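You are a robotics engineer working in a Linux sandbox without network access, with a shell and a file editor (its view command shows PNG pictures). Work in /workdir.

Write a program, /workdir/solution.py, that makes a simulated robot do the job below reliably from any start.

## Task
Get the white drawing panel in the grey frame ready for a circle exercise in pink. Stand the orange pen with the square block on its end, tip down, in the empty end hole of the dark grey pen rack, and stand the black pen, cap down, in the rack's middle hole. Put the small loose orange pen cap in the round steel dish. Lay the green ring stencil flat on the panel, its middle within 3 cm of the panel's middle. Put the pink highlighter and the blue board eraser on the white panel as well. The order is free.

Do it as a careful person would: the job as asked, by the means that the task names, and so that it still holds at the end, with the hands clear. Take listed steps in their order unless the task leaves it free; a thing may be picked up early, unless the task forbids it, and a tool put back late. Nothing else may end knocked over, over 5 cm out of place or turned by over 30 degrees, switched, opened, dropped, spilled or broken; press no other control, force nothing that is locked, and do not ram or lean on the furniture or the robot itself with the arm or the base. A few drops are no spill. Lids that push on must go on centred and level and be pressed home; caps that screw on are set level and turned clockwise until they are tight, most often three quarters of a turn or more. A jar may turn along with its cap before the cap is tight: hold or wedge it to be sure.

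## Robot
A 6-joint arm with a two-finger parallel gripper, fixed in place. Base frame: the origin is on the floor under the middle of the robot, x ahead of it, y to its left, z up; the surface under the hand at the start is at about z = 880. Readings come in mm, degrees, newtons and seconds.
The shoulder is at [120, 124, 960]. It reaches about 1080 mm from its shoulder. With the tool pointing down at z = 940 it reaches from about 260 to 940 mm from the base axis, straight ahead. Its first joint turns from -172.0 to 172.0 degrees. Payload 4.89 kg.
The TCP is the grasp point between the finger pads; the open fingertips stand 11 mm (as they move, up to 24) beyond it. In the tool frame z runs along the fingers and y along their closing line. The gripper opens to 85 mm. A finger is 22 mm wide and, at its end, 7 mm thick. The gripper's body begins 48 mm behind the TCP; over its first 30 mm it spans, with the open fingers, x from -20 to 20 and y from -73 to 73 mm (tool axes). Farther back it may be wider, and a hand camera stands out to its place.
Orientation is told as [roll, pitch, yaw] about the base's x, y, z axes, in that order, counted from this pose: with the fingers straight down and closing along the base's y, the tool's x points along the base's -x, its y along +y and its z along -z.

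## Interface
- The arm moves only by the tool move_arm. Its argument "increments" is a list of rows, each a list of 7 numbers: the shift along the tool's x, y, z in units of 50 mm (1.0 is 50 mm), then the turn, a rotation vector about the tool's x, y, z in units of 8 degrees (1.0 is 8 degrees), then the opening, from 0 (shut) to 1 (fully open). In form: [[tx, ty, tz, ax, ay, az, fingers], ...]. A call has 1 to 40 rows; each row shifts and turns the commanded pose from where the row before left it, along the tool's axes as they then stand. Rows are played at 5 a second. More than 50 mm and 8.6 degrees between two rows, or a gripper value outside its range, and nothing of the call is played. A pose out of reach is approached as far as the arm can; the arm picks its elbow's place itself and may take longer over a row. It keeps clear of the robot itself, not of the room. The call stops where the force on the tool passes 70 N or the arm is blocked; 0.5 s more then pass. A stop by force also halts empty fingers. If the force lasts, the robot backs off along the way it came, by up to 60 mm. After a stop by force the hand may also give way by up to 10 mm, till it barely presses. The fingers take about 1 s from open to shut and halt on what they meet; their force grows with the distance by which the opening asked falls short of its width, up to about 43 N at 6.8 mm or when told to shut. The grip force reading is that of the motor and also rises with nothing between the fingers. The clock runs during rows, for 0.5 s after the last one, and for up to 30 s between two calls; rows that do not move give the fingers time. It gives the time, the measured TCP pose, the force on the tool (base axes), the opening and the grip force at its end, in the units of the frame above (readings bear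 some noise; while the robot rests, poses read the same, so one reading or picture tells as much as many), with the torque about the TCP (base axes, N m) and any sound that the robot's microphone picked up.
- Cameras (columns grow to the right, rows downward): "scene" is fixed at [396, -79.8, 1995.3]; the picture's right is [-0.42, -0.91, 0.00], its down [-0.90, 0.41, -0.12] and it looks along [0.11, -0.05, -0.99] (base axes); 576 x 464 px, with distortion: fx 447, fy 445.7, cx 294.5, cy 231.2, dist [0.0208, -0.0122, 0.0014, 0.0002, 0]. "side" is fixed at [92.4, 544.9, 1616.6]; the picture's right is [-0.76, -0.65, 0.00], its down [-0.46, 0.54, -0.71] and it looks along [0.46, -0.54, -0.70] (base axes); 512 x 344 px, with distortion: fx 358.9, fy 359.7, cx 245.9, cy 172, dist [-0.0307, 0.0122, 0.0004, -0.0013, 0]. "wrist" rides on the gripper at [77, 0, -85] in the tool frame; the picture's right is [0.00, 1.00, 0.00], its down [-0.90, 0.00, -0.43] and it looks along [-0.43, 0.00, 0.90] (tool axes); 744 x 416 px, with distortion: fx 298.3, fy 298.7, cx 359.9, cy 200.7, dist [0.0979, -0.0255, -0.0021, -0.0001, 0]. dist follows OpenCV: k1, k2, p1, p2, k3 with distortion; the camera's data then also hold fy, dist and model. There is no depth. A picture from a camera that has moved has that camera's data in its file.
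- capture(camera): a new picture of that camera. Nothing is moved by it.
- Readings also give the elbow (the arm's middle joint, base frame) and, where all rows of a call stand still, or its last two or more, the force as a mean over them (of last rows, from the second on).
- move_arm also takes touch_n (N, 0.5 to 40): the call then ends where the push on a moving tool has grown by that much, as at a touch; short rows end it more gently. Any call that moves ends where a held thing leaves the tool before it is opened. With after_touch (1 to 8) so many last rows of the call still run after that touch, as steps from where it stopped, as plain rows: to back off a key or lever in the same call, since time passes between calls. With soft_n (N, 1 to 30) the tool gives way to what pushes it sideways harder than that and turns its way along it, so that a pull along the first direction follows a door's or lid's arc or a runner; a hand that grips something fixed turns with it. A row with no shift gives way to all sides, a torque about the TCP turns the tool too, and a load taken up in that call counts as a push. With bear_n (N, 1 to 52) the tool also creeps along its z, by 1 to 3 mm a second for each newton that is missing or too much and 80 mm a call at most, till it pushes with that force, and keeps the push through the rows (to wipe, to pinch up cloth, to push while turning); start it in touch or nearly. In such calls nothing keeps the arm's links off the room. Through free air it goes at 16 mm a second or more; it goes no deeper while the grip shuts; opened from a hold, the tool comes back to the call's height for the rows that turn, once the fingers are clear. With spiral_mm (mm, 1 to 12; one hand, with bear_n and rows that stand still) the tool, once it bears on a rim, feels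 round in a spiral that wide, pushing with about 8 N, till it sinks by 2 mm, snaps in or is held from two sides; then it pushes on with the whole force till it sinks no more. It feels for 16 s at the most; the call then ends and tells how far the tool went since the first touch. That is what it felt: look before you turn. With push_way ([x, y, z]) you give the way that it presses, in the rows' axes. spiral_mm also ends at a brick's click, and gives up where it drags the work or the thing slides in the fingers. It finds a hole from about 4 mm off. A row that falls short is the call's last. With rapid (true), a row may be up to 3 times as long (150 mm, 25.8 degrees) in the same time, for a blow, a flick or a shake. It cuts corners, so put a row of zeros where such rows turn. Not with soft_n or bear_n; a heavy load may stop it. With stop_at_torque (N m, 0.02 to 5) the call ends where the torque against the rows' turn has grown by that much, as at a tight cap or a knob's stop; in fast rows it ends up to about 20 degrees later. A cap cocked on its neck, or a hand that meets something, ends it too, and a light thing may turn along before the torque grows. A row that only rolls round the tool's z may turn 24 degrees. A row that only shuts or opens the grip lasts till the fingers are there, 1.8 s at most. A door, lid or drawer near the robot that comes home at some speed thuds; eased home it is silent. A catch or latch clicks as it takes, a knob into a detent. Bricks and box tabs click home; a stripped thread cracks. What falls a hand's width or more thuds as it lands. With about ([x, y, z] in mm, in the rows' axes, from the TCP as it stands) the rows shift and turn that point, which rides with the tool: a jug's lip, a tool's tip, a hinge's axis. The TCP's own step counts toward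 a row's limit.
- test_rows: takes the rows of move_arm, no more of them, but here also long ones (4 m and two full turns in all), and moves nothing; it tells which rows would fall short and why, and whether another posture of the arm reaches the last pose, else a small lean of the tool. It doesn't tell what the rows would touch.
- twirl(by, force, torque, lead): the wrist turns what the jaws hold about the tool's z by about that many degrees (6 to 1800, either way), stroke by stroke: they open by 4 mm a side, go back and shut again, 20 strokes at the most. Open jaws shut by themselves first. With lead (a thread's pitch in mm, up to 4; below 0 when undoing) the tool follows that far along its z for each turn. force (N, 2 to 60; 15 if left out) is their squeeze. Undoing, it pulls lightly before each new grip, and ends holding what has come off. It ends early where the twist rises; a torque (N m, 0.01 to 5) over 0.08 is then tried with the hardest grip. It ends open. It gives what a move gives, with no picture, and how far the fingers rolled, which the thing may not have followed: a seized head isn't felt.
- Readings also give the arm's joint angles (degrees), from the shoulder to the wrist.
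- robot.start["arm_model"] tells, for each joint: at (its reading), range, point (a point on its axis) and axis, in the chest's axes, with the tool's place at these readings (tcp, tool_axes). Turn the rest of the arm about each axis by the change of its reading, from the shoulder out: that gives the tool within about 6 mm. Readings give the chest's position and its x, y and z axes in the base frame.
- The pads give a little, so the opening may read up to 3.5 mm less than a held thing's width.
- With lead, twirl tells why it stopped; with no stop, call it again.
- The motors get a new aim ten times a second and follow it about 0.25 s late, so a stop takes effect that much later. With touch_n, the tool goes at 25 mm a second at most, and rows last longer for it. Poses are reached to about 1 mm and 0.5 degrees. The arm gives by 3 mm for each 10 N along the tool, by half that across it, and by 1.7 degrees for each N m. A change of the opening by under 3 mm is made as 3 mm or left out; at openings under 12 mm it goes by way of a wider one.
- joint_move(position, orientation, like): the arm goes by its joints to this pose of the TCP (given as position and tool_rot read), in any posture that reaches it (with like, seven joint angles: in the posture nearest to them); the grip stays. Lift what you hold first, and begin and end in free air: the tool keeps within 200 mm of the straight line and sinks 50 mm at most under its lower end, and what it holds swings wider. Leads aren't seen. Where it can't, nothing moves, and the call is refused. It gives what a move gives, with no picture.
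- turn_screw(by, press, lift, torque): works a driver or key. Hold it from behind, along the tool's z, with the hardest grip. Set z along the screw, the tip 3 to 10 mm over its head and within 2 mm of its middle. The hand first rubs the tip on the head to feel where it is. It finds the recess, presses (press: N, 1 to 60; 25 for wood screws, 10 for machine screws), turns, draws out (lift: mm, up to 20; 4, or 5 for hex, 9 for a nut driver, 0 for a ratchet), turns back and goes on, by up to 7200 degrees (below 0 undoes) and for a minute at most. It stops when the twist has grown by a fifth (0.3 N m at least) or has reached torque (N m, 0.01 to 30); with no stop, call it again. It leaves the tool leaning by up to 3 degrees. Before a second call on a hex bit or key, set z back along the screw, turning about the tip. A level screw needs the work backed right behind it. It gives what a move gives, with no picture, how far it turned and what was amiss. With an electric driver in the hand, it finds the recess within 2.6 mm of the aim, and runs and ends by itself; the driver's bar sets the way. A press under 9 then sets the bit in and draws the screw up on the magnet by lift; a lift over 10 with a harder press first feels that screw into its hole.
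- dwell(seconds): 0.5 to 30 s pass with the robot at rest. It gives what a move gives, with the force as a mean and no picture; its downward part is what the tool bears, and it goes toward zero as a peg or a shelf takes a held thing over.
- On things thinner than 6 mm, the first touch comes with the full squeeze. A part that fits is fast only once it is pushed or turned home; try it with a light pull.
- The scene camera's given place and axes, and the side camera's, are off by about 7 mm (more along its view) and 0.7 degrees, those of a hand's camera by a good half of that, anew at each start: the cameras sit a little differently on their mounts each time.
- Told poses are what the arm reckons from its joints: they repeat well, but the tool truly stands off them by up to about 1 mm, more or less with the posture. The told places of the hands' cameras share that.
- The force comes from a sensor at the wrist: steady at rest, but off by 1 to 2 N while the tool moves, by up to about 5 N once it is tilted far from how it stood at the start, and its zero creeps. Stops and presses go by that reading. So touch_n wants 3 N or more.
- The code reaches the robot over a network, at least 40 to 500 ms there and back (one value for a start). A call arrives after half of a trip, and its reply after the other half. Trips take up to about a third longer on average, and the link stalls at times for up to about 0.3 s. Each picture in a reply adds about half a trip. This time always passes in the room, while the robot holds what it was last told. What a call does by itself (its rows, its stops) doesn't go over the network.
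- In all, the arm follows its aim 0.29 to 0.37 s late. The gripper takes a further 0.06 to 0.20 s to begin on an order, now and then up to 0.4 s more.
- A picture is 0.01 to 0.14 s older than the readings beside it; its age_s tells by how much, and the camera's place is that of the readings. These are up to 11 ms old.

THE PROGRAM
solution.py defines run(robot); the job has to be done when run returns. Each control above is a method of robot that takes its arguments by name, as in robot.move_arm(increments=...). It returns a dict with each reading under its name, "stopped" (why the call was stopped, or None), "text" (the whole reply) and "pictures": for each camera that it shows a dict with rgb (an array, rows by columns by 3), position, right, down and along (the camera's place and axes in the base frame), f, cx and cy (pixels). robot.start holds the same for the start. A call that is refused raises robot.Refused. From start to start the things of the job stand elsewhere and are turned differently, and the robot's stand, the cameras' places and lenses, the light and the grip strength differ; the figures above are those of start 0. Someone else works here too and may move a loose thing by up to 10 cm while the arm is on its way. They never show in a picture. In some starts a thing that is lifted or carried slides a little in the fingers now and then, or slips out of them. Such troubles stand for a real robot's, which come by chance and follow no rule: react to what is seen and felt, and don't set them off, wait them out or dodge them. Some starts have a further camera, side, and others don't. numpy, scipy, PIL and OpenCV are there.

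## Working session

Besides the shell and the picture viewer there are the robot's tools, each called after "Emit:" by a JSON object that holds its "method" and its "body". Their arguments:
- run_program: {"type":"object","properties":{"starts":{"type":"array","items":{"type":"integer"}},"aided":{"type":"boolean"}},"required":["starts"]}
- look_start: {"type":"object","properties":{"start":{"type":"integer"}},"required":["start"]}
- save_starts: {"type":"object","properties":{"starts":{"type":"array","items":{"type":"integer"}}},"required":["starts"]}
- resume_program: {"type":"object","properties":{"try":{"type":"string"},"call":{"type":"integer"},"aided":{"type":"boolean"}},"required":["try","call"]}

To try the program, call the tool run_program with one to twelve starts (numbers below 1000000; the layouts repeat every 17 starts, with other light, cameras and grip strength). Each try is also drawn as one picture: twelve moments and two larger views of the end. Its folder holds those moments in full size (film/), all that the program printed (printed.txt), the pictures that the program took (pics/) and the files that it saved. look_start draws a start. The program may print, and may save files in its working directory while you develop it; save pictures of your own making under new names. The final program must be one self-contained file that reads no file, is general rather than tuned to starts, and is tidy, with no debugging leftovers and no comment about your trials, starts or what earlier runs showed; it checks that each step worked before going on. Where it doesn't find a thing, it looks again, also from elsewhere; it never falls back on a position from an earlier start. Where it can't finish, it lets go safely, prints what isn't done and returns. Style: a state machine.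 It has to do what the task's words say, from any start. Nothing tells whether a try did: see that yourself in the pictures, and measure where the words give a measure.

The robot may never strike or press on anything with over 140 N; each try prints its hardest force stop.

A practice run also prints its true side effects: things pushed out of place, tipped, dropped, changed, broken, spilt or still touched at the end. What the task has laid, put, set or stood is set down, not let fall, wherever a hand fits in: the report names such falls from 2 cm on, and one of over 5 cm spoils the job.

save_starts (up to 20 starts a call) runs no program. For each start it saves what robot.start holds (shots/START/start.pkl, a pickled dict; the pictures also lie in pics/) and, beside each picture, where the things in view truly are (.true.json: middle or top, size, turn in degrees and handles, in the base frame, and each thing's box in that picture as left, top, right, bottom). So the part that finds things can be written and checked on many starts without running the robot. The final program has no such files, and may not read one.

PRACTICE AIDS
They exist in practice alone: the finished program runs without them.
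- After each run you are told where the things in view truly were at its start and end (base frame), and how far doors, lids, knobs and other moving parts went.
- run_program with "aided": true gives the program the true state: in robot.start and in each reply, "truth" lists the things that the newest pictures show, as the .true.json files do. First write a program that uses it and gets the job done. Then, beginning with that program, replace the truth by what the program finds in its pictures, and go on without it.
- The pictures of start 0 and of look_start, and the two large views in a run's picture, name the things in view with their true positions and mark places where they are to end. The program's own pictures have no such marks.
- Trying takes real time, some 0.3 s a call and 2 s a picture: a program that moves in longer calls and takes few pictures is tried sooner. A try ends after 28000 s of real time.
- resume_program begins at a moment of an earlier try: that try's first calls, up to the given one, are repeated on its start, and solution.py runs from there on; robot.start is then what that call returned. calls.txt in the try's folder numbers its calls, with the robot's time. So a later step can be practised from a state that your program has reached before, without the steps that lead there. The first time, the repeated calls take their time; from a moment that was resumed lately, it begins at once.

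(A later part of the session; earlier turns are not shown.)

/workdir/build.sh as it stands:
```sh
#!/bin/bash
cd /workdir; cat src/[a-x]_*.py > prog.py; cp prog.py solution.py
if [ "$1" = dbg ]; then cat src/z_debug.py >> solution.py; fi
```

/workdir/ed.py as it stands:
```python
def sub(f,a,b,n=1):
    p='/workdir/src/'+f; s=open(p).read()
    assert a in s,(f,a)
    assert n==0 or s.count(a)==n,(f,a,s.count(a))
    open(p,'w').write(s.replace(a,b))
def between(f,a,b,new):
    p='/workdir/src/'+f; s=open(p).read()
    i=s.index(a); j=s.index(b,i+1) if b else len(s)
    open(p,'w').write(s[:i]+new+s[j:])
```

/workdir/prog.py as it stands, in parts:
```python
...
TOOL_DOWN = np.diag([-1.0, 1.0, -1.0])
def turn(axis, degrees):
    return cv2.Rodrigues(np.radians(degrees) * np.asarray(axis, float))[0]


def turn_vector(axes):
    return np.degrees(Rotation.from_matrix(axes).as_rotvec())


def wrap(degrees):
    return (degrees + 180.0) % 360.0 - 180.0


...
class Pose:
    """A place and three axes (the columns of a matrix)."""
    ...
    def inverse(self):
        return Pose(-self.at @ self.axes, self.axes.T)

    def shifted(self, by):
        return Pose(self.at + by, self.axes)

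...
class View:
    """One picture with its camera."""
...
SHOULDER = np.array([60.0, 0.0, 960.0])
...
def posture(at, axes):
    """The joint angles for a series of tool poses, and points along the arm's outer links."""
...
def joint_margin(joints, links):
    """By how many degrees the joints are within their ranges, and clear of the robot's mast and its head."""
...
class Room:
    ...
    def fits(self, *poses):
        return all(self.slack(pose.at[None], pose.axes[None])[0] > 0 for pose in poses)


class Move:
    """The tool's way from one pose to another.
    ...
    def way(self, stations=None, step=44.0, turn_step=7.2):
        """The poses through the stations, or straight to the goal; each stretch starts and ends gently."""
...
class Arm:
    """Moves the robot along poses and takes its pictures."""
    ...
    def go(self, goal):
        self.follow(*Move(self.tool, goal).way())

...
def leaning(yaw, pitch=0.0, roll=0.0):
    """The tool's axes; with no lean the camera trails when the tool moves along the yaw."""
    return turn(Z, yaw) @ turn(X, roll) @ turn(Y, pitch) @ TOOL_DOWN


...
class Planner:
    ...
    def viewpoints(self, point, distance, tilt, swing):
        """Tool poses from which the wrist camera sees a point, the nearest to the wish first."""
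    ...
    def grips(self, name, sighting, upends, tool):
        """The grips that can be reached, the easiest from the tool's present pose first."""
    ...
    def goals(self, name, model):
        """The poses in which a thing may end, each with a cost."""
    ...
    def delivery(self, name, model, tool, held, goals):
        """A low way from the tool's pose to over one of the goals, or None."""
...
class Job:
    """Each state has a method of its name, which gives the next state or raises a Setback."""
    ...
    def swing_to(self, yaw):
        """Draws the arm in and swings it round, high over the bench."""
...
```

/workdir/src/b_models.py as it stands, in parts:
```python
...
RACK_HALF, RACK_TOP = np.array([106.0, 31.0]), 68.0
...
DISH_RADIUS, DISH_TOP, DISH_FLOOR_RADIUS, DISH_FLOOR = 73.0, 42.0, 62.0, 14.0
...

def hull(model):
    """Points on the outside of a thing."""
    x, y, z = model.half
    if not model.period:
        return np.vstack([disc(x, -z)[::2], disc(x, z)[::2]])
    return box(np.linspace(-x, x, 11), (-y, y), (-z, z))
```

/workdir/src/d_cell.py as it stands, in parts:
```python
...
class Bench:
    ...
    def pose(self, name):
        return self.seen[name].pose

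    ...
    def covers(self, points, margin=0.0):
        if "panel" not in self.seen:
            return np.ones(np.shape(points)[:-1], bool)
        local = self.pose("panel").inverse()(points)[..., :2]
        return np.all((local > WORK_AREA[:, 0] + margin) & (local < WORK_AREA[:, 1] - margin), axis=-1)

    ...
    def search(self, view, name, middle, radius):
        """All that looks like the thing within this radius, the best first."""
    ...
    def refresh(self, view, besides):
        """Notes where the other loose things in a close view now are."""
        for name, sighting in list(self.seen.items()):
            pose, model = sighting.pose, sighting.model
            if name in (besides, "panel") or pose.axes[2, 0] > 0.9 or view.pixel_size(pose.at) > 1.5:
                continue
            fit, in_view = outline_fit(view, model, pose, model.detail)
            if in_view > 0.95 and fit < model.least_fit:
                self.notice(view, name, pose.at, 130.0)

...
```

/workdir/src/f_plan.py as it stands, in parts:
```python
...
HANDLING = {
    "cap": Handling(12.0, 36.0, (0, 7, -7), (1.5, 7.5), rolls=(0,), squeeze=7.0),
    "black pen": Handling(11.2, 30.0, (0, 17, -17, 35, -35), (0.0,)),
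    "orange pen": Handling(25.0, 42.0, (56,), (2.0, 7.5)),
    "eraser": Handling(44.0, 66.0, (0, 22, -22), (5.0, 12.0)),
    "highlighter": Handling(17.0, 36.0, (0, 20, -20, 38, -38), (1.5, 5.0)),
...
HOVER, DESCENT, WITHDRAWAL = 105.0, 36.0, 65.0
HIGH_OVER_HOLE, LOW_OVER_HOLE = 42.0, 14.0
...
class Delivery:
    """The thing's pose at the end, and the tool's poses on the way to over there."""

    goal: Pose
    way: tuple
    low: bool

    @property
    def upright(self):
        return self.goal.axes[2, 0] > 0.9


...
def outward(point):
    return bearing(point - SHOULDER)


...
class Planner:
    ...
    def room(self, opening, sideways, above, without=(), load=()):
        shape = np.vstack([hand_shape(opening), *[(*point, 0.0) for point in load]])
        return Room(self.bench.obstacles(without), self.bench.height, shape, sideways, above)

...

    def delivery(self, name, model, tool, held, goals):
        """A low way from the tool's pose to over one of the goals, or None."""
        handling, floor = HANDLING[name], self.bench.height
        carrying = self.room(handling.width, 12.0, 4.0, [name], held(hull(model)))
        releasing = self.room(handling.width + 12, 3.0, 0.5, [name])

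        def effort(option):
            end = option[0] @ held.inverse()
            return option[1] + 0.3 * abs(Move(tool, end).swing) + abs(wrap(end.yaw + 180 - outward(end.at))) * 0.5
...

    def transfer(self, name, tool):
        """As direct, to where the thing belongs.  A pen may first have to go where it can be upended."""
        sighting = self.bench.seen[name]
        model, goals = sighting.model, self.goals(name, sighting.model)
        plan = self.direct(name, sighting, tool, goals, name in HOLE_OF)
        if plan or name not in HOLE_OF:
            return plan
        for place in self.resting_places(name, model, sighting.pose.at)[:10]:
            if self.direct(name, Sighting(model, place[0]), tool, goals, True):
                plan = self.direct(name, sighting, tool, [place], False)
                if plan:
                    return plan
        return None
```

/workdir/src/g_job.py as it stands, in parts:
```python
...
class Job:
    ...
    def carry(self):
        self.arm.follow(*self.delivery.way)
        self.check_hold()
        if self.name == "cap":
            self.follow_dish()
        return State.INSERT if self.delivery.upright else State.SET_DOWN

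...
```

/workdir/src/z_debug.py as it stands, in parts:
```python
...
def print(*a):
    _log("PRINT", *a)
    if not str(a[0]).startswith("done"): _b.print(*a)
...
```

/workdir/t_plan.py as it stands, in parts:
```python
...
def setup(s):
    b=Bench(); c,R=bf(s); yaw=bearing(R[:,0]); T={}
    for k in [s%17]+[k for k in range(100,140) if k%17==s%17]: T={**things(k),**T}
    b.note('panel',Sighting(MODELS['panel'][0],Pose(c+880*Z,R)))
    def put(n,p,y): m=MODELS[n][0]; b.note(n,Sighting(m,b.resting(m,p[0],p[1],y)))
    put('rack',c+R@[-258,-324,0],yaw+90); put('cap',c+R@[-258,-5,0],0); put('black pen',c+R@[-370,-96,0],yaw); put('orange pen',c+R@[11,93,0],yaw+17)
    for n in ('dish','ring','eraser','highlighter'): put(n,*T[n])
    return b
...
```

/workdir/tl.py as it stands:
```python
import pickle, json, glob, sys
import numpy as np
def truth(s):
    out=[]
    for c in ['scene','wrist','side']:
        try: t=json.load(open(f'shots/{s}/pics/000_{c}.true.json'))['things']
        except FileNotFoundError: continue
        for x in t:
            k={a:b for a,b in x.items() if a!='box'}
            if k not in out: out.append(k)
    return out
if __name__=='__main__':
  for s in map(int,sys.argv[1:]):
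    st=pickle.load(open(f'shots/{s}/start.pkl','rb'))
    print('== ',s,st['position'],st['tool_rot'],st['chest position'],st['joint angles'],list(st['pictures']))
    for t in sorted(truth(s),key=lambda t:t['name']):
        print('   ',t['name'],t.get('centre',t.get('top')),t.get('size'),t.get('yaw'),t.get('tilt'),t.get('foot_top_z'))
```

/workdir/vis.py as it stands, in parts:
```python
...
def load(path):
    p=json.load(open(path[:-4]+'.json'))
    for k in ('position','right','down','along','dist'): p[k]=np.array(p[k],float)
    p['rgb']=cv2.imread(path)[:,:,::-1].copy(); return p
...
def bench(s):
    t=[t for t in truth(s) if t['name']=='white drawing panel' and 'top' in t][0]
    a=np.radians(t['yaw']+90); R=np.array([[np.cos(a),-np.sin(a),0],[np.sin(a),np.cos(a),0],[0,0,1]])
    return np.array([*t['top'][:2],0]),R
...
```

```bash
cd /workdir && cat src/c_vision.py
```

```text
# --------------------------------------------------------------------------
# Pictures
# --------------------------------------------------------------------------

# Hue, hue tolerance and half of the usual saturation, in the plane log(R/G), log(B/G).
COLOURS = {
    "green": (-163.0, 16.0, 0.22),
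    "blue": (122.0, 16.0, 0.22),
    "pink": (21.0, 11.0, 0.17),
    "orange": (-60.0, 11.0, 0.36),
    "vermilion": (-24.0, 9.0, 0.28),
    "beige": (-65.0, 22.0, 0.10),
}


def finger_reach(opening):
    """How far the fingertips stand beyond the TCP."""
    return float(np.interp(opening, [0, 20, 30, 44, 60, 72, 85], [24.4, 24.4, 23.7, 22.0, 19.1, 15.8, 11.1]))


def fingertips(opening):
    """The outer corners of the fingertips, in the tool's frame."""
    return box((-11, 11), (-opening / 2 - 7, opening / 2 + 7), (finger_reach(opening),))


class View:
    """One picture with its camera."""

    def __init__(self, picture):
        self.rgb = np.asarray(picture["rgb"], np.float32)
        axes = np.column_stack([picture["right"], picture["down"], picture["along"]])
        self.told = Pose(np.array(picture["position"], float), Rotation.from_matrix(axes).as_matrix())
        self.camera = self.told
        self.focal = np.array([picture["f"], picture.get("fy", picture["f"])], float)
        self.middle = np.array([picture["cx"], picture["cy"]], float)
        self.dist = np.array(picture.get("dist", np.zeros(5)), float)
        self.open = np.ones(self.rgb.shape[:2], np.float32)
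        self.maps = {}

    def project(self, points):
        seen = self.camera.inverse()(points)
        depth = np.maximum(seen[..., 2], 1.0)
        x, y = (np.clip(seen[..., i] / depth, -1.6, 1.6) for i in (0, 1))
        k1, k2, p1, p2, k3 = self.dist
        r2 = np.minimum(x * x + y * y, 2.4)
        radial = 1 + r2 * (k1 + r2 * (k2 + r2 * k3))
        bent = [x * radial + 2 * p1 * x * y + p2 * (r2 + 2 * x * x),
                y * radial + 2 * p2 * x * y + p1 * (r2 + 2 * y * y)]
        return np.stack(bent, axis=-1) * self.focal + self.middle

    def pixel_size(self, point):
        return max(float(self.camera.inverse()(point)[2]), 30.0) / self.focal[0]

    def hide_fingers(self, tool, opening):
        """Marks the part of a wrist picture that the gripper fills."""
        tip, inner = finger_reach(opening) + 2, opening / 2 - 1
        for side in (-1, 1):
            pad = box((-13, 13), side * np.array([inner, inner + 14]), (tip - 36, tip))
            links = np.vstack([box((-16, 16), side * np.array([inner - 2, inner + 26]), (tip - 32,)),
                               box((-20, 20), side * np.array([8, 78]), (-50,))])
            for points in (pad, links):
                outline = cv2.convexHull(self.project(tool(points)).astype(np.int32))
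                cv2.fillConvexPoly(self.open, outline, 0.0)

    def sample(self, image, pixels):
        return map_coordinates(image, [pixels[..., 1], pixels[..., 0]], order=1, mode="constant")

    def top_view(self, image, places):
        pixels = self.project(places).astype(np.float32)
        return cv2.remap(image, pixels[..., 0], pixels[..., 1], cv2.INTER_LINEAR)

    @cached_property
    def plain(self):
        """The pixels that are neither dark nor burnt out; most of them are grey."""
        brightest = self.rgb.max(axis=2)
        return (brightest > 70) & (brightest < 245) | (brightest == np.median(brightest).round())

    @cached_property
    def chroma(self):
        logs = np.log(cv2.GaussianBlur(self.rgb, (0, 0), 0.6) + 12.0)
        chroma = logs[..., [0, 2]] - logs[..., [1]]
        return chroma - np.median(chroma[self.plain], axis=0)

    @cached_property
    def light(self):
        logs = np.log(cv2.GaussianBlur(self.rgb.mean(axis=2), (0, 0), 0.6) + 12.0)
        return logs - np.median(logs[self.plain])

    def looks(self, look):
        """A map that is higher, by about 1, where the picture has this look."""
        if look not in self.maps:
            self.maps[look] = self._look_map(look).astype(np.float32)
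        return self.maps[look]

    def _look_map(self, look):
        red, blue = self.chroma[..., 0], self.chroma[..., 1]
        strength = np.hypot(red, blue)
        grey = ramp(strength, 0.35, 0.2)
        if look in COLOURS:
            hue, tolerance, half = COLOURS[look]
            off = np.abs(wrap(np.degrees(np.arctan2(blue, red)) - hue))
            found = ramp(strength, 0.6 * half, 1.4 * half) * ramp(off, 1.6 * tolerance, tolerance)
            return found * ramp(strength, 0.6, 0.4) if look == "beige" else found
        if look == "white":
            tint = cv2.GaussianBlur(0.5 * red + 0.85 * blue, (0, 0), 1.0)
            return np.clip(tint / 0.045, -1.2, 1.4) * grey
        if look == "slim":
            height = max(self.camera.at[2] - BENCH_HEIGHT, 100.0)
            size = 2 * int(14.0 * self.focal[0] / height) + 3
            kernel = cv2.getStructuringElement(cv2.MORPH_ELLIPSE, (size, size))
            return ramp(cv2.morphologyEx(self.light, cv2.MORPH_BLACKHAT, kernel), 0.12, 0.6) * grey
        if look == "dark":
            return ramp(self.light, -0.25, -0.65)
        if look == "black":
            return -self.light / 0.5
        return np.clip(-self.light / 0.25, -1.0, 2.0)


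def outline_fit(view, model, pose, reach):
    """How well the picture changes across the model's outline: 1 is a full step all round.

    Gives the mean over the whole outline, and the share of the outline that is in view.
    """
    steps = np.array([0.35, 0.7, 1.0]) * max(reach / view.pixel_size(pose.at), 1.5)
    gain = total = seen = 0.0
    for part in model.parts:
        corners = cv2.convexHull(view.project(pose(part.points)).astype(np.float32))[:, 0].astype(float)
        sides = np.roll(corners, -1, axis=0) - corners
        spans = np.linalg.norm(sides, axis=1) + 1e-9
        ends = np.cumsum(spans)
        along = (np.arange(120) + 0.5) / 120 * ends[-1]
        side = np.searchsorted(ends, along)
        way = sides[side] / spans[side, None]
        points = corners[side] + way * (along - ends[side] + spans[side])[:, None]
        outward = steps[:, None, None] * way[:, ::-1] * (1.0, -1.0)
        image = view.looks(part.look)
        step = (view.sample(image, points - outward) - view.sample(image, points + outward)).mean(axis=0)
        step = np.abs(step) if part.look == "edge" else np.sign(part.weight) * step
        visible = view.sample(view.open, points - outward[-1]) * view.sample(view.open, points + outward[-1])
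        weight = abs(part.weight) * ends[-1]
        gain += weight * np.mean(1.25 * np.tanh(step / 0.9) * visible)
        seen += weight * np.mean(visible)
        total += weight
    return gain / total, seen / total


def fit_outline(view, model, place, scales, stiffness=0.0):
    """Fits place(change) to the picture; scales are the changes that move it by about 1 mm."""
    scales = np.array(scales, float)

    def misfit(change, reach):
        return stiffness * np.sum(change ** 2) - outline_fit(view, model, place(change * scales), reach)[0]

    change = np.zeros(len(scales))
    for reach in (2.0 * model.detail, model.detail):
        simplex = np.vstack([change, change + 0.8 * reach * np.eye(len(scales))])
        options = {"initial_simplex": simplex, "xatol": 0.05, "fatol": 1e-3, "maxfev": 80 * len(scales)}
        change = minimize(misfit, change, args=(reach,), method="Nelder-Mead", options=options).x
    pose = place(change * scales)
    fit, seen = outline_fit(view, model, pose, model.detail)
    return Sighting(model, pose, fit / max(seen, 0.7))


def fit_held(view, model, tool, held):
    """A pen's pose in the fingers, between which it may have slid and turned."""
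    pinch = held.inverse()((0.0, 0.0, 15.0))[0] * X

    def place(change):
        hinge = Pose(pinch + change[:3], turn(Y, change[3]))
        return tool @ held @ hinge @ Pose(-pinch, np.eye(3))

    def near(slide, pivot):
        found = fit_outline(view, model, lambda change: place(change + (slide, 0, 0, pivot)),
                            (1.0, 0.5, 0.5, 0.5), stiffness=4e-4)
        return found.fit - 0.003 * (abs(slide) + abs(pivot)), found.pose

    fit, pose = near(0, 0)
    if fit < 0.6:
        fit, pose = max((near(*start) for start in itertools.product((-16, 0, 16), (-12, 0, 12))),
                        key=lambda found: found[0])
    if fit < 0.35:
        raise Setback("the pen is not seen in the fingers")
    return tool.inverse() @ pose


def fit_hole(view, hole):
    """The middle of a hole's mouth, from a place near by."""
    found = fit_outline(view, HOLE, lambda change: Pose(hole + (*change, 0.0), np.eye(3)), (1.0, 1.0))
    if found.fit < HOLE.least_fit:
        raise Setback("the hole is not where it was")
    return found.pose.at


def fit_standing(view, model, hole):
    """The pose of a pen that stands in this hole, or None."""
    mouth = HOLE_DEPTH - model.half[0]
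    parts = [Part(part.look, np.maximum(part.points, (mouth + 12, -99, -99)), part.weight) for part in model.parts]

    def place(change):
        axes = turn((*change[:2], 0.0), 1.0) @ turn(Z, bearing(hole - view.camera.at)) @ turn(Y, -90)
        return Pose(hole + (*change[2:], 0.0), axes) @ Pose(-mouth * X, np.eye(3))

    visible = Model(parts, model.half, (), 0.0, detail=4.0)
    found = fit_outline(view, visible, place, (1.0, 1.0, 0.5, 0.5), stiffness=2e-4)
    return found.pose if found.fit > 0.4 else None


def template(model, look, yaw, step):
    """The model's parts of one look from above: positive on them, negative around them."""
    margin = 2.5 * model.detail
    half = int((length(model.half[:2]) + margin) / step) + 2
    filled = np.zeros((2 * half + 1, 2 * half + 1), np.uint8)
    for part in model.parts:
        if part.look == look:
            corners = ((part.points @ turn(Z, yaw).T)[:, :2] / step + half) * 16
            cv2.fillConvexPoly(filled, cv2.convexHull(corners.astype(np.int32)), int(part.weight > 0), shift=4)
    around = (cv2.distanceTransform(1 - filled, cv2.DIST_L2, 3) * step <= margin) & (filled == 0)
    return (filled / filled.sum() - around / around.sum()).astype(np.float32)


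def likely_places(view, model, middle, radius, height, allowed, count):
    """The places (x, y, yaw) where the model, seen from above, matches best."""
    step = max(model.detail * 0.7, radius / 300.0)
    offsets = np.arange(-radius - model.half[0], radius + model.half[0], step)
    xs, ys = np.meshgrid(middle[0] + offsets, middle[1] + offsets)
    places = np.stack([xs, ys, np.full_like(xs, height)], axis=-1)
    looks = sorted({part.look for part in model.parts})
    tops = {look: view.top_view(view.looks(look) * view.open, places) for look in looks}
    if any(np.ptp(top) < 0.3 for top in tops.values()):
        return []
    turn_step = np.clip(1.2 * np.degrees(model.detail * 2 / max(model.half[:2])), 4.0, 30.0)
    yaws = np.arange(0.0, model.period, turn_step) if model.period else [0.0]
    best, best_yaw = np.full(xs.shape, -np.inf), np.zeros(xs.shape)
    for yaw in yaws:
        match = np.mean([cv2.filter2D(tops[look], -1, template(model, look, yaw, step),
                                      borderType=cv2.BORDER_CONSTANT) for look in looks], axis=0)
        best_yaw[match > best] = yaw
        best = np.maximum(best, match)
    best[(view.top_view(view.open, places) < 0.5) | ~allowed(places)] = -np.inf
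    found = []
    while len(found) < count and best.max() > 0.15:
        peak = np.unravel_index(best.argmax(), best.shape)
        found.append((xs[peak], ys[peak], best_yaw[peak]))
        best[np.hypot(xs - xs[peak], ys - ys[peak]) < max(0.6 * max(model.half[:2]), 20.0)] = -np.inf
    return found


def calibrate_mount(views, middle):
    """Finds how the wrist camera truly sits, from marks on the bench seen in several views.

    Gives the correction in the camera's own axes and the height of the bench, or None.
    """
    offsets = np.arange(-260.0, 260.0)
    xs, ys = np.meshgrid(middle[0] + offsets, middle[1] + offsets)
    places = np.stack([xs, ys, np.full_like(xs, middle[2])], axis=-1)
    patch, roam = 11, 15
    tops = [cv2.GaussianBlur(view.top_view(view.light, places), (0, 0), 1.0) for view in views]
    room = np.ones((2 * (patch + roam) + 1,) * 2, np.uint8)
    clear = [cv2.erode((view.top_view(view.open, places) > 0.99).astype(np.uint8), room, borderValue=0)
             for view in views]
    pairs = []
    for first, second in itertools.combinations(range(len(views)), 2):
        marks = cv2.goodFeaturesToTrack(tops[first], 80, 0.02, 18, mask=clear[first] & clear[second],
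                                        blockSize=9)
        for u, v in [] if marks is None else marks[:, 0].astype(int):
            window = patch + roam
            match = cv2.matchTemplate(tops[second][v - window:v + window + 1, u - window:u + window + 1],
                                      tops[first][v - patch:v + patch + 1, u - patch:u + patch + 1],
                                      cv2.TM_CCOEFF_NORMED)
            _, peak, _, (i, j) = cv2.minMaxLoc(match)
            if peak > 0.85 and 0 < i < 2 * roam and 0 < j < 2 * roam:
                fine = [(a - c) / (2 * (a - 2 * b + c) - 1e-9)
                        for a, b, c in (match[j, i - 1:i + 2], match[j - 1:j + 2, i])]
                moved = places[v, u] + (i - roam + fine[0], j - roam + fine[1], 0.0)
                pairs.append([(views[k].told, views[k].camera.inverse()(point))
                              for k, point in ((first, places[v, u]), (second, moved))])
    if len(pairs) < 40:
        return None
    origins = np.array([[told.at for told, _ in pair] for pair in pairs])
    axes = np.array([[told.axes for told, _ in pair] for pair in pairs])
    rays = np.array([[ray for _, ray in pair] for pair in pairs])

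    def gaps(values):
        starts = origins + axes @ values[:3]
        ways = np.einsum("pkij,pkj->pki", axes @ turn(values[3:6], 1.0), rays)
        hits = starts + ways * ((middle[2] + values[6] - starts[..., 2]) / ways[..., 2])[..., None]
        return (hits[:, 0] - hits[:, 1])[:, :2]

    def residuals(values):
        return np.concatenate([gaps(values).ravel(), values / [4, 4, 6, 0.4, 0.4, 0.4, 6]])

    values = np.zeros(7)
    for tolerance in (4.0, 1.5, 0.7):
        values = least_squares(residuals, values, loss="cauchy", f_scale=tolerance).x
    if np.sum(np.linalg.norm(gaps(values), axis=1) < 1.5) < 30:
        return None
    return Pose(values[:3], turn(values[3:6], 1.0)), middle[2] + values[6]
```

```bash
cd /workdir && export OMP_NUM_THREADS=1 OPENBLAS_NUM_THREADS=1 && ./build.sh dbg && cat > t_6.py <<'E'
from t_plan import *
s=6
b=setup(s); st=pickle.load(open(f'shots/{s}/start.pkl','rb'))
class R: start=st
tool=Arm(R).tool; P=Planner(b,tool.inverse()@View(st['pictures']['wrist']).told)
n='cap'
vp=next(P.viewpoints(b.pose(n).at,320,0,0))
sg=b.seen[n]; goals=P.goals(n,sg.model)
pl=b.pose('panel').inverse()
print('dish',pl(b.pose('dish').at), 'cap', pl(sg.pose.at))
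for i,g in enumerate(itertools.islice(P.grips(n,sg,False,vp),40)):
    e=Rotation.from_matrix(g.tool.axes@TOOL_DOWN).as_euler('yxz',degrees=True)
    t=time.time(); d=P.delivery(n,sg.model,g.tool,g.held,goals)
    print(i,e,g.gap,g.held.at,bool(d),round(time.time()-t,1))
E
python t_6.py
```

```text
dish [-231.  320.    0.] cap [-258.   -5.   14.]
0 [  0.   0. -45.] 1.5 [ 0.  0. 12.] False 0.0
1 [  0.   0. -75.] 1.5 [ 0.  0. 12.] False 0.0
2 [  0.   0. -45.] 1.5 [ 7. -0. 12.] False 0.0
3 [  0.   0. -45.] 1.5 [-7.  0. 12.] False 0.0
4 [  0.   0. -15.] 1.5 [ 0.  0. 12.] False 0.0
5 [  0.   0. -45.] 7.5 [ 0.  0. 18.] False 0.0
6 [  0.   0. -75.] 1.5 [ 7.  0. 12.] False 0.0
7 [  0.   0. -75.] 1.5 [-7. -0. 12.] False 0.0
8 [-12.   0. -45.] 1.5 [ 0. -0. 14.] True 0.4
9 [  0.   0. -75.] 7.5 [ 0.  0. 18.] False 0.0
10 [  0.   0. -15.] 1.5 [ 7.  0. 12.] False 0.0
11 [  0.   0. -15.] 1.5 [-7.  0. 12.] False 0.0
12 [   0.    0. -105.] 1.5 [ 0.  0. 12.] False 0.0
13 [  0.   0. -45.] 7.5 [ 7. -0. 18.] False 0.0
14 [  0.   0. -45.] 7.5 [-7.  0. 18.] False 0.0
15 [  0.   0. -15.] 7.5 [ 0.  0. 18.] False 0.0
16 [ 0.  0. 15.] 1.5 [ 0.  0. 12.] False 0.1
17 [ 12.   0. -45.] 1.5 [ 0. -0. 14.] True 0.4
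18 [-12.   0. -75.] 1.5 [ 0.  0. 14.] True 0.3
19 [-12.   0. -45.] 1.5 [ 7. -0. 13.] True 0.4
20 [-12.   0. -45.] 1.5 [-7. -0. 16.] True 0.4
21 [  0.   0. -75.] 7.5 [ 7.  0. 18.] False 0.0
22 [  0.   0. -75.] 7.5 [-7. -0. 18.] False 0.0
23 [-12.   0. -45.] 7.5 [-0.  0. 21.] True 0.5
24 [-12.   0. -15.] 1.5 [ 0.  0. 14.] True 0.4
25 [   0.    0. -105.] 1.5 [ 7.  0. 12.] False 0.0
26 [   0.    0. -105.] 1.5 [-7.  0. 12.] False 0.0
27 [  0.   0. -15.] 7.5 [ 7.  0. 18.] False 0.0
28 [  0.   0. -15.] 7.5 [-7.  0. 18.] False 0.0
29 [   0.    0. -105.] 7.5 [ 0.  0. 18.] False 0.0
30 [ 12.   0. -75.] 1.5 [ 0.  0. 14.] True 0.6
31 [ 0.  0. 15.] 1.5 [ 7.  0. 12.] False 0.0
32 [ 0.  0. 15.] 1.5 [-7.  0. 12.] False 0.0
33 [ 0.  0. 15.] 7.5 [ 0.  0. 18.] False 0.0
34 [ 12.   0. -15.] 1.5 [ 0.  0. 14.] True 0.5
35 [   0.    0. -135.] 1.5 [ 0.  0. 12.] False 0.0
36 [ 12.   0. -45.] 1.5 [ 7.  0. 16.] True 0.5
37 [ 12.   0. -45.] 1.5 [-7. -0. 13.] True 0.3
38 [ 12.   0. -45.] 7.5 [ 0. -0. 21.] True 0.5
39 [ 0.  0. 45.] 1.5 [ 0.  0. 12.] False 0.0
```

```bash
cd /workdir && export OMP_NUM_THREADS=1 OPENBLAS_NUM_THREADS=1 && python - <<'E'
from ed import *
between('f_plan.py','    def delivery(self','    def transfer(self','''    def arrivals(self, name, model, tool, held, goals):
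        """The goals at which the hand can let go, the easiest first, each with the move to over it."""
        handling, floor = HANDLING[name], self.bench.height
        carrying = self.room(handling.width, 12.0, 4.0, [name], held(hull(model)))
        releasing = self.room(handling.width + 12, 3.0, 0.5, [name])

        def effort(option):
            end = option[0] @ held.inverse()
            return option[1] + 0.3 * abs(Move(tool, end).swing) + abs(wrap(end.yaw + 180 - outward(end.at))) * 0.5

        for goal, _ in sorted(goals, key=effort):
            end = goal @ held.inverse()
            foot = held(-model.half[0] * X if is_upright(goal) else -model.half[2] * Z)
            height = RACK_TOP + HIGH_OVER_HOLE if is_upright(goal) else \\
                DISH_TOP + 9 if name == "cap" else handling.lift
            over = end.shifted((floor + height - end(foot)[2]) * Z)
            if (releasing.fits(end, end @ Pose(-WITHDRAWAL * Z, np.eye(3)))
                    and carrying.fits(over, over if is_upright(goal) else end.shifted(12 * Z))):
                lifted = tool.shifted(max(floor + handling.lift - tool(foot)[2], 0.0) * Z)
                yield goal, Move(lifted, over, foot)

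    def delivery(self, name, model, tool, held, goals):
        """A low way from the tool's pose to over one of the goals, or None."""
        carrying = self.room(HANDLING[name].width, 12.0, 4.0, [name], held(hull(model)))
        heights = self.bench.height + HANDLING[name].lift + np.array([0, 13, 25, 140])
        for goal, move in itertools.islice(self.arrivals(name, model, tool, held, goals), 2):
            stations = move.search(carrying, heights, 0.06, lambda places: self.bench.covers(places, 50.0))
            if stations is not None:
                low = stations[:, 2].max() < max(move.ends[1, 2], heights[2]) + 1
                return Delivery(goal, move.way([(*tool(move.foot), 0, 0), *stations], step=32.0), low)
        return None

    def direct(self, name, sighting, tool, goals, upends):
        """A grip and a delivery to one of the goals, a low one if there is any; or None."""
        useful = (grip for grip in itertools.islice(self.grips(name, sighting, upends, tool), 80)
                  if any(self.arrivals(name, sighting.model, grip.tool, grip.held, goals)))
        plans = []
        for grip in itertools.islice(useful, 8):
            delivery = self.delivery(name, sighting.model, grip.tool, grip.held, goals)
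            if delivery and delivery.low:
                return grip, delivery
            if delivery:
                plans.append((grip, delivery))
        return plans[0] if plans else None

''')
sub('f_plan.py','''    low: bool

    @property
    def upright(self):
        return self.goal.axes[2, 0] > 0.9
''','''    low: bool
''')
sub('b_models.py','''def hull(model):''','''def is_upright(pose):
    """Whether a pen stands on its tip."""
    return pose.axes[2, 0] > 0.9


def hull(model):''')
sub('d_cell.py','pose.axes[2, 0] > 0.9','is_upright(pose)',2)
sub('g_job.py','self.delivery.upright','is_upright(self.delivery.goal)')
E
./build.sh dbg; (python t_plan.py 0 1 2 3 4 5 6 7 8 > o1.txt 2>&1 &  python t_plan.py 9 10 11 12 13 14 15 16 > o2.txt 2>&1; wait); grep -c rows o1.txt o2.txt; cat o1.txt o2.txt | awk '/==/{s=$2} /NO PLAN|no view|None|Error|Trace/{print s,$0}'; cat o1.txt o2.txt | awk '/==/{s=$2} /rows/{print s,$0}' | grep -v "lean \[ *-\?0\. *-\?0\. " | grep -v "45\. " | cut -c1-150; cat o1.txt o2.txt | grep -o "t=.*" | sort -t= -k2 -n | tail -3
```

```text
o1.txt:63
o2.txt:55
14    ring NO PLAN 1.5
0    highlighter  rows 14/16/17 lean [-12.   0.  56.] gap 1.5 off 0 h 36/36 goal [  0. -90.  14.] yaw 0 t=0.4
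1    orange pen   rows 18/6/16 lean [-24.   0.  17.] gap 2.0 off 53 h 31/31 goal [-300.    0.    9.] yaw 3 t=2.2
1    eraser       rows 10/8/18 lean [-12.   0. -41.] gap 5.0 off 0 h 36/36 goal [ 0. 90. 19.] yaw 0 t=0.3
2    orange pen   rows 20/12/16 lean [-12.   0.  17.] gap 2.0 off 55 h 31/31 goal [-300.    0.    9.] yaw 9 t=2.3
2    eraser       rows 9/6/21 lean [-12.   0. -29.] gap 5.0 off 0 h 36/36 goal [ 0. 90. 19.] yaw 0 t=0.4
5    eraser       rows 10/5/21 lean [-12.   0. -15.] gap 5.0 off 0 h 36/36 goal [ 0. 90. 19.] yaw 0 t=0.6
6    cap          rows 13/5/21 lean [-12.   0. -45.] gap 1.5 off 0 h 36/51 goal [-231.  320.   28.] yaw 30 t=1.8
6    orange pen   rows 17/6/18 lean [-24.   0. -28.] gap 2.0 off 53 h 31/31 goal [-300.   50.    9.] yaw 4 t=2.2
6    highlighter  rows 9/12/25 lean [-12.   0. -10.] gap 1.5 off 0 h 36/36 goal [ 0. 80. 14.] yaw 0 t=0.8
8    eraser       rows 12/5/22 lean [-24.   0. -22.] gap 5.0 off 0 h 36/36 goal [ 0. 80. 19.] yaw 0 t=0.3
9    orange pen   rows 17/7/16 lean [-12.   0. -28.] gap 2.0 off 55 h 31/31 goal [-300.    0.    9.] yaw 4 t=2.0
9    eraser       rows 9/13/18 lean [ -24.    0. -130.] gap 5.0 off 0 h 36/36 goal [ 0. 80. 19.] yaw 0 t=0.6
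11    eraser       rows 11/10/24 lean [-24.   0. -73.] gap 5.0 off 0 h 36/36 goal [ 0. 80. 19.] yaw 0 t=0.4
12    orange pen   rows 19/6/16 lean [-24.   0.  17.] gap 2.0 off 53 h 31/31 goal [-300.    0.    9.] yaw 3 t=2.4
12    eraser       rows 9/18/20 lean [  0. -10.  65.] gap 5.0 off -0 h 34/36 goal [ 0. 80. 19.] yaw 0 t=0.4
14    orange pen   rows 20/12/17 lean [-12.   0. -28.] gap 2.0 off 55 h 31/31 goal [-300.  -50.    9.] yaw 4 t=3.4
14    eraser       rows 9/17/21 lean [   0.   10. -138.] gap 5.0 off 0 h 34/36 goal [-0. 90. 19.] yaw 0 t=0.6
15    orange pen   rows 19/10/16 lean [12.  0. 17.] gap 2.0 off 54 h 31/31 goal [-300.    0.    9.] yaw 4 t=2.5
16    eraser       rows 11/12/24 lean [-12.   0. -80.] gap 5.0 off 0 h 36/36 goal [ 0. 90. 19.] yaw -0 t=0.3
t=2.6
t=3.2
t=3.4
```

```bash
cd /workdir && export OMP_NUM_THREADS=1 OPENBLAS_NUM_THREADS=1 && grep -A8 "== 14" o2.txt | cut -c1-150; cat > t_6.py <<'E'
from t_plan import *
s=14
b=setup(s); st=pickle.load(open(f'shots/{s}/start.pkl','rb'))
class R: start=st
tool=Arm(R).tool; P=Planner(b,tool.inverse()@View(st['pictures']['wrist']).told)
n='ring'
pl=b.pose('panel').inverse()
for k in b.seen: print(k,pl(b.pose(k).at),wrap(b.pose(k).yaw-b.pose('panel').yaw))
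print(b.pose('panel').at,b.pose('panel').yaw)
vp=next(P.viewpoints(b.pose(n).at,320,0,0))
sg=b.seen[n]; goals=P.goals(n,sg.model)
for i,g in enumerate(itertools.islice(P.grips(n,sg,False,vp),40)):
    e=Rotation.from_matrix(g.tool.axes@TOOL_DOWN).as_euler('yxz',degrees=True)
    t=time.time(); d=P.delivery(n,sg.model,g.tool,g.held,goals)
    print(i,e,g.gap,g.held.at,bool(d),round(time.time()-t,1))
E
python t_6.py
```

```text
== 14
   cap          rows 11/7/13 lean [  0.   0. -45.] gap 1.5 off 0 h 51/51 goal [-379.  122.   28.] yaw 15 t=0.8
   black pen    rows 9/13/35 lean [ 45.   0. -45.] gap 0.0 off 12 h 32/110 goal [-258. -324.   78.] yaw 0 t=2.2
   orange pen   rows 20/12/17 lean [-12.   0. -28.] gap 2.0 off 55 h 31/31 goal [-300.  -50.    9.] yaw 4 t=3.4
   orange pen   rows 7/12/28 lean [ 45.   0. -41.] gap 2.0 off 37 h 98/110 goal [-258. -240.   74.] yaw 0 t=2.3
   eraser       rows 9/17/21 lean [   0.   10. -138.] gap 5.0 off 0 h 34/36 goal [-0. 90. 19.] yaw 0 t=0.6
   highlighter  rows 13/17/19 lean [   0.    0. -141.] gap 1.5 off 0 h 36/36 goal [  0. -90.  14.] yaw 0 t=0.7
   ring NO PLAN 1.5
== 15
panel [0. 0. 0.] 0.0
rack [-258. -324.    0.] 90.0
cap [-258.   -5.   14.] 45.0
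black pen [-370.  -96.    6.] 0.0
orange pen [11. 93. 14.] 17.0
dish [-379.  122.    0.] -154.0
ring [-404. -586.    1.] 140.0
eraser [  68. -330.   14.] -93.0
highlighter [-134. -305.    8.] -96.0
[ 687. -512.  880.] -45.0
```

```bash
cd /workdir && export OMP_NUM_THREADS=1 OPENBLAS_NUM_THREADS=1 && cat ex_ring.py; cat t_self4.py | head -50; cat > t_6.py <<'E'
from t_plan import *
np.set_printoptions(precision=1)
for s in range(17):
    b=setup(s); pl=b.pose('panel').inverse()
    out=[]
    for n in ('ring','eraser','highlighter','dish'):
        p=b.pose(n).at; t=Pose(p+18*Z,leaning(outward(p)))
        j,l=posture(t.at[None],t.axes[None]); out.append(f"{n} {pl(p)[:2].round()} sw {j[0,0]:.0f} ln {j[0,1]:.0f} m {joint_margin(j,l)[0]:.1f}")
    print(s,round(b.pose('panel').yaw),' | '.join(out))
E
python t_6.py
```

```text
def run(robot):
    job = Job(robot); arm = job.arm
    LOG = open("log.txt", "w")
    def say(*a): LOG.write(" ".join(map(str, a)) + "\n"); LOG.flush()
    def where():
        arm.look()
        t = [t for t in arm.reading["truth"] if t["name"] == "circle stencil"]
        return np.array(t[0]["centre"]) if t else None
    T = {t["name"]: t for t in robot.start["truth"]}
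    ring = np.array(T["circle stencil"]["centre"]); home = ring.copy()
    yaw = outward(ring)
    rng = np.random.default_rng(1)
    arm.go(Pose(ring + 250 * Z, leaning(yaw)))
    for rep in range(REPS):
      for name, opening, squeeze, off, press in VARIANTS:
        y = yaw + rng.uniform(-25, 25)
        arm.go(Pose(ring * (1, 1, 0) + 1000 * Z, leaning(y)))
        r = where()
        if r is None: say("gone"); return
        ring = r
        axes = leaning(y); at = ring + axes[:, 1] * off + np.append(rng.normal(0, 1, 2), 0)
        arm.set_opening(opening)
        arm.go(Pose(at, axes).at_height(880 + finger_reach(opening) + 8))
        arm.follow(*Move(arm.tool, arm.tool.shifted(-20 * Z)).way(step=3.5), touch_n=4.0)
        z0 = arm.tool.at[2]
        if press: arm.go(arm.tool.shifted(-press * Z))
        arm.set_opening(squeeze)
        d = arm.reading; info = f"{name:10s} z={z0:.1f}/{arm.tool.at[2]:.1f} o={d['opening']} g={d['grasp_force']} Fz={d['contact_force'][2]}"
        t0 = d["time"]; res = "held"
        try:
            arm.follow(*Move(arm.tool, arm.tool.shifted(17 * Z)).way(step=5))
            info += f" up: o={arm.opening} g={arm.reading['grasp_force']}"
            top = arm.tool.at[2]; o0 = arm.opening
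            for k in range(3):
                for target in (home + (-10, 110, 0) if False else home + (15, -90, 0), home + (0, 0, 0)):
                    arm.follow(*Move(arm.tool, Pose(target + axes[:, 1] * off, axes).at_height(top)).way(step=32))
            info += f" end: o={arm.opening} g={arm.reading['grasp_force']}"
            r = where(); res = "held" if r is not None and r[2] > 886 else "NOT HELD"
            info += f" ringz={r[2] - (arm.tool.at[2] - finger_reach(arm.opening)):.1f}"
            arm.lower(30)
        except Setback as e:
            res = f"LOST after {arm.reading['time'] - t0:.1f}s"
        say(res, info)
        arm.set_opening(opening)
        arm.go(arm.tool.at_height(1000)); arm.set_opening(85); ring = arm.tool.at
exec(open('t_self2.py').read().split("hf,hh,he")[0])
def rule(D):
    q=D[0];side,el,end=frames(q)
    a=q[:,0]-np.interp(end[:,2],[1380,1470],[-104,-86])
    b=q[:,1]-np.interp(q[:,0],[18,26,40,80,100],[-55,-26,-16,-11,-5])
    return np.minimum(a,b)
hh,hf=hand(H),hand(F)
r=rule(H)
print('hit rule margins near 0:',np.sort(r)[-40:])
for i in np.flatnonzero(r>-3): print(H[0][i],H[1][i],round(r[i]),{n:round(hh[n][i]) for n in hh})
print(rule(E),hand(E))
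import pickle,glob
J=np.array([pickle.load(open(f,'rb'))['joint angles'] for f in glob.glob('shots/*/start.pkl')]);P=np.array([pickle.load(open(f,'rb'))['position'] for f in glob.glob('shots/*/start.pkl')])
o=np.argsort(J[:,0]);print(np.column_stack([J[o][:,[0,1,3]],P[o],np.hypot(P[o,0]-60,P[o,1])])[[0,1,2,3,4,5,6,-4,-3,-2,-1]]);print(P[:,2].min(),P[:,2].max(),np.hypot(P[:,0]-60,P[:,1]).min(),np.hypot(P[:,0]-60,P[:,1]).max())
0 0 ring [-401. -552.] sw -68 ln 20 m 38.9 | eraser [-124. -244.] sw -28 ln 25 m 49.0 | highlighter [  59. -432.] sw -33 ln 61 m 17.5 | dish [-358.  163.] sw 15 ln 3 m 26.2
1 0 ring [-294. -686.] sw -66 ln 47 m 45.6 | eraser [ 138. -267.] sw -24 ln 76 m -14.0 | highlighter [ -62. -276.] sw -31 ln 36 m 49.0 | dish [-243.  175.] sw 7 ln 14 m 39.3
2 0 ring [-304. -704.] sw -62 ln 46 m 46.3 | eraser [  27. -392.] sw -30 ln 61 m 16.2 | highlighter [  11. -234.] sw -21 ln 49 m 39.9 | dish [-357.  177.] sw 15 ln 9 m 33.9
3 0 ring [-353. -586.] sw -69 ln 23 m 37.5 | eraser [  74. -270.] sw -24 ln 45 m 47.4 | highlighter [ -88. -313.] sw -34 ln 27 m 49.0 | dish [-283.  349.] sw 33 ln 20 m 39.0
4 0 ring [-307. -647.] sw -64 ln 36 m 46.1 | eraser [ -28. -395.] sw -34 ln 44 m 49.0 | highlighter [  15. -283.] sw -25 ln 44 m 49.0 | dish [-281.  243.] sw 21 ln 16 m 43.0
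5 0 ring [-395. -720.] sw -73 ln 38 m 38.2 | eraser [ 101. -366.] sw -28 ln 65 m 8.0 | highlighter [-113. -301.] sw -32 ln 29 m 49.0 | dish [-298.  272.] sw 24 ln 17 m 43.6
6 -45 ring [-274. -518.] sw -100 ln 41 m 11.6 | eraser [-117. -423.] sw -87 ln 50 m 24.9 | highlighter [  18. -292.] sw -74 ln 63 m 14.0 | dish [-231.  320.] sw -29 ln 28 m 49.0
7 -45 ring [-298. -484.] sw -106 ln 23 m 1.3 | eraser [-125. -310.] sw -83 ln 26 m 24.3 | highlighter [  26. -418.] sw -82 ln 51 m 29.8 | dish [-376.   61.] sw -52 ln -14 m 11.8
8 0 ring [-280. -690.] sw -63 ln 42 m 48.6 | eraser [ 163. -411.] sw -29 ln 77 m -14.0 | highlighter [ -88. -201.] sw -23 ln 29 m 49.0 | dish [-245.  315.] sw 26 ln 25 m 49.0
9 -45 ring [-305. -496.] sw -99 ln 31 m 8.5 | eraser [  70. -269.] sw -69 ln 76 m -14.0 | highlighter [ -49. -437.] sw -82 ln 57 m 24.9 | dish [-295.  271.] sw -27 ln 21 m 49.0
10 0 ring [-255. -673.] sw -65 ln 39 m 46.7 | eraser [  72. -372.] sw -31 ln 49 m 39.0 | highlighter [  26. -206.] sw -21 ln 36 m 49.0 | dish [-275.  172.] sw 15 ln 7 m 31.1
11 0 ring [-321. -725.] sw -66 ln 38 m 45.0 | eraser [ 119. -458.] sw -30 ln 77 m -14.0 | highlighter [ -98. -371.] sw -32 ln 31 m 49.0 | dish [-298.  242.] sw 26 ln 18 m 42.3
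12 0 ring [-355. -509.] sw -64 ln 24 m 42.8 | eraser [  85. -335.] sw -29 ln 63 m 13.5 | highlighter [ -95. -396.] sw -40 ln 39 m 49.0 | dish [-386.  228.] sw 18 ln 1 m 24.1
13 -45 ring [-203. -493.] sw -96 ln 36 m 14.5 | eraser [  25. -368.] sw -77 ln 56 m 27.2 | highlighter [  11. -260.] sw -71 ln 47 m 40.8 | dish [-337.  190.] sw -33 ln 6 m 30.1
14 -45 ring [-404. -586.] sw -108 ln 27 m -1.5 | eraser [  68. -330.] sw -69 ln 76 m -14.0 | highlighter [-134. -305.] sw -74 ln 34 m 34.7 | dish [-379.  122.] sw -36 ln 6 m 29.8
15 0 ring [-408. -645.] sw -77 ln 31 m 30.6 | eraser [-102. -459.] sw -47 ln 37 m 49.0 | highlighter [  -3. -408.] sw -39 ln 45 m 48.2 | dish [-378.  268.] sw 25 ln -0 m 23.1
16 0 ring [-354. -597.] sw -70 ln 24 m 37.1 | eraser [ 109. -446.] sw -34 ln 63 m 13.7 | highlighter [  15. -206.] sw -21 ln 35 m 49.0 | dish [-377.  267.] sw 31 ln 5 m 25.3
```

```bash
cd /workdir && cp prog.py solution.py && cat >> solution.py <<'E'

def run(robot):
    arm = Arm(robot)
    start = Pose(SHOULDER + turn(Z, -70) @ (560, 0, 100), leaning(-70))
    here = arm.tool.at - SHOULDER
    job = Job(robot); job.swing_to(-65); arm = job.arm; arm.go(start)
    def ok(poses):
        rows, here = [], arm.tool
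        for there in poses:
            c = here.inverse() @ there
            rows.append([*map(float, c.at / 50), *map(float, turn_vector(c.axes) / 8), 1.0]); here = there
        r = robot.test_rows(increments=rows)
        return "every row is in reach" in r["text"], r["text"]
    for radius in (480, 560, 645, 720, 800):
        for z in (897, 1000, 1150):
            def pose(b): return Pose(SHOULDER * (1, 1, 0) + turn(Z, b) @ (radius, 0, z), leaning(b))
            lo, hi = -70.0, -130.0
            for _ in range(6):
                mid = (lo + hi) / 2
                good, text = ok([pose(b) for b in np.linspace(-70, mid, 6)])
                if good: lo = mid
                else: hi = mid; why = text
            p = pose(lo); j, l = posture(p.at[None], p.axes[None])
            print(radius, z, round(lo, 1), j[0, :3].round(1), "endz", round(l[0, 4, 2]), "margin", joint_margin(j, l).round(1))
    print(why[:300])
E
```

```text
(no output)
```

Emit:
{"method": "run_program", "body": {"starts": [14], "aided": true}}

```text
start 14: the program crashed; ended at 2 s after 1 calls; force stops 0; side effects: none; picture: runs/015_start14/film.png
truly, at the start (base frame, mm): pen middle [761.0, -454.0, 894.0], turned 62.0 degrees; pen rack first hole top [335.0, -499.0, 886.0], turned -135.0 degrees; worn pen middle [360.0, -321.0, 886.0], turned -135.0 degrees; pen rack third hole top [276.0, -559.0, 886.0], turned -135.0 degrees; pen cap middle [502.0, -333.0, 893.0], turned -135.0 degrees; steel parts dish middle [505.0, -158.0, 901.0], turned 161.0 degrees; circle stencil middle [-13.0, -641.0, 881.0], turned 95.0 degrees; white drawing panel top [687.0, -512.0, 885.0], turned -135.0 degrees; highlighter middle [376.0, -633.0, 888.0], turned -141.0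 degrees; board eraser middle [502.0, -793.0, 894.0], turned -138.0 degrees; pen middle [216.0, -618.0, 961.0], turned -138.0 degrees; pen middle [246.0, -588.0, 961.0], turned -133.0 degrees; pen middle [306.0, -529.0, 961.0], turned -131.0 degrees; pen rack middle [276.0, -559.0, 914.0], turned -135.0 degrees
truly, at the end (base frame, mm): pen middle [761.0, -454.0, 894.0], turned 62.0 degrees; pen rack first hole top [335.0, -499.0, 886.0], turned -135.0 degrees; worn pen middle [360.0, -321.0, 886.0], turned -135.0 degrees; pen rack third hole top [276.0, -559.0, 886.0], turned -135.0 degrees; pen cap middle [502.0, -333.0, 893.0], turned -135.0 degrees; steel parts dish middle [505.0, -158.0, 901.0], turned 161.0 degrees; circle stencil middle [-13.0, -641.0, 881.0], turned 95.0 degrees; white drawing panel top [687.0, -512.0, 885.0], turned -135.0 degrees; highlighter middle [376.0, -633.0, 888.0], turned -141.0 degrees; board eraser middle [502.0, -793.0, 894.0], turned -138.0 degrees; pen middle [216.0, -618.0, 961.0], turned -138.0 degrees; pen middle [246.0, -588.0, 961.0], turned -133.0 degrees; pen middle [306.0, -529.0, 961.0], turned -131.0 degrees; pen rack middle [276.0, -559.0, 914.0], turned -135.0 degrees; light knob middle [95.0, -477.0, 785.0], turned to 90.0 degrees (shut 0.0, open 90.0)
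truly, parts that move: light knob turns from 0 (shut) to 90 (open) degrees: 90 at the start, 90 to 90 on the way, 90 at the end
Traceback (most recent call last):
  File "solution.py", line 1487, in run
    job = Job(robot); job.swing_to(-65); arm = job.arm; arm.go(start)
                      ~~~~~~~~~~~~^^^^^
  File "solution.py", line 1454, in swing_to
    self.arm.follow(*Move(self.arm.tool, parked(yaw)).way(arc))
    ~~~~~~~~~~~~~~~^^^^^^^^^^^^^^^^^^^^^^^^^^^^^^^^^^^^^^^^^^^^
  File "solution.py", line 919, in follow
    raise Setback("the arm fell short of a pose")
<run_path>.Setback: the arm fell short of a pose
```

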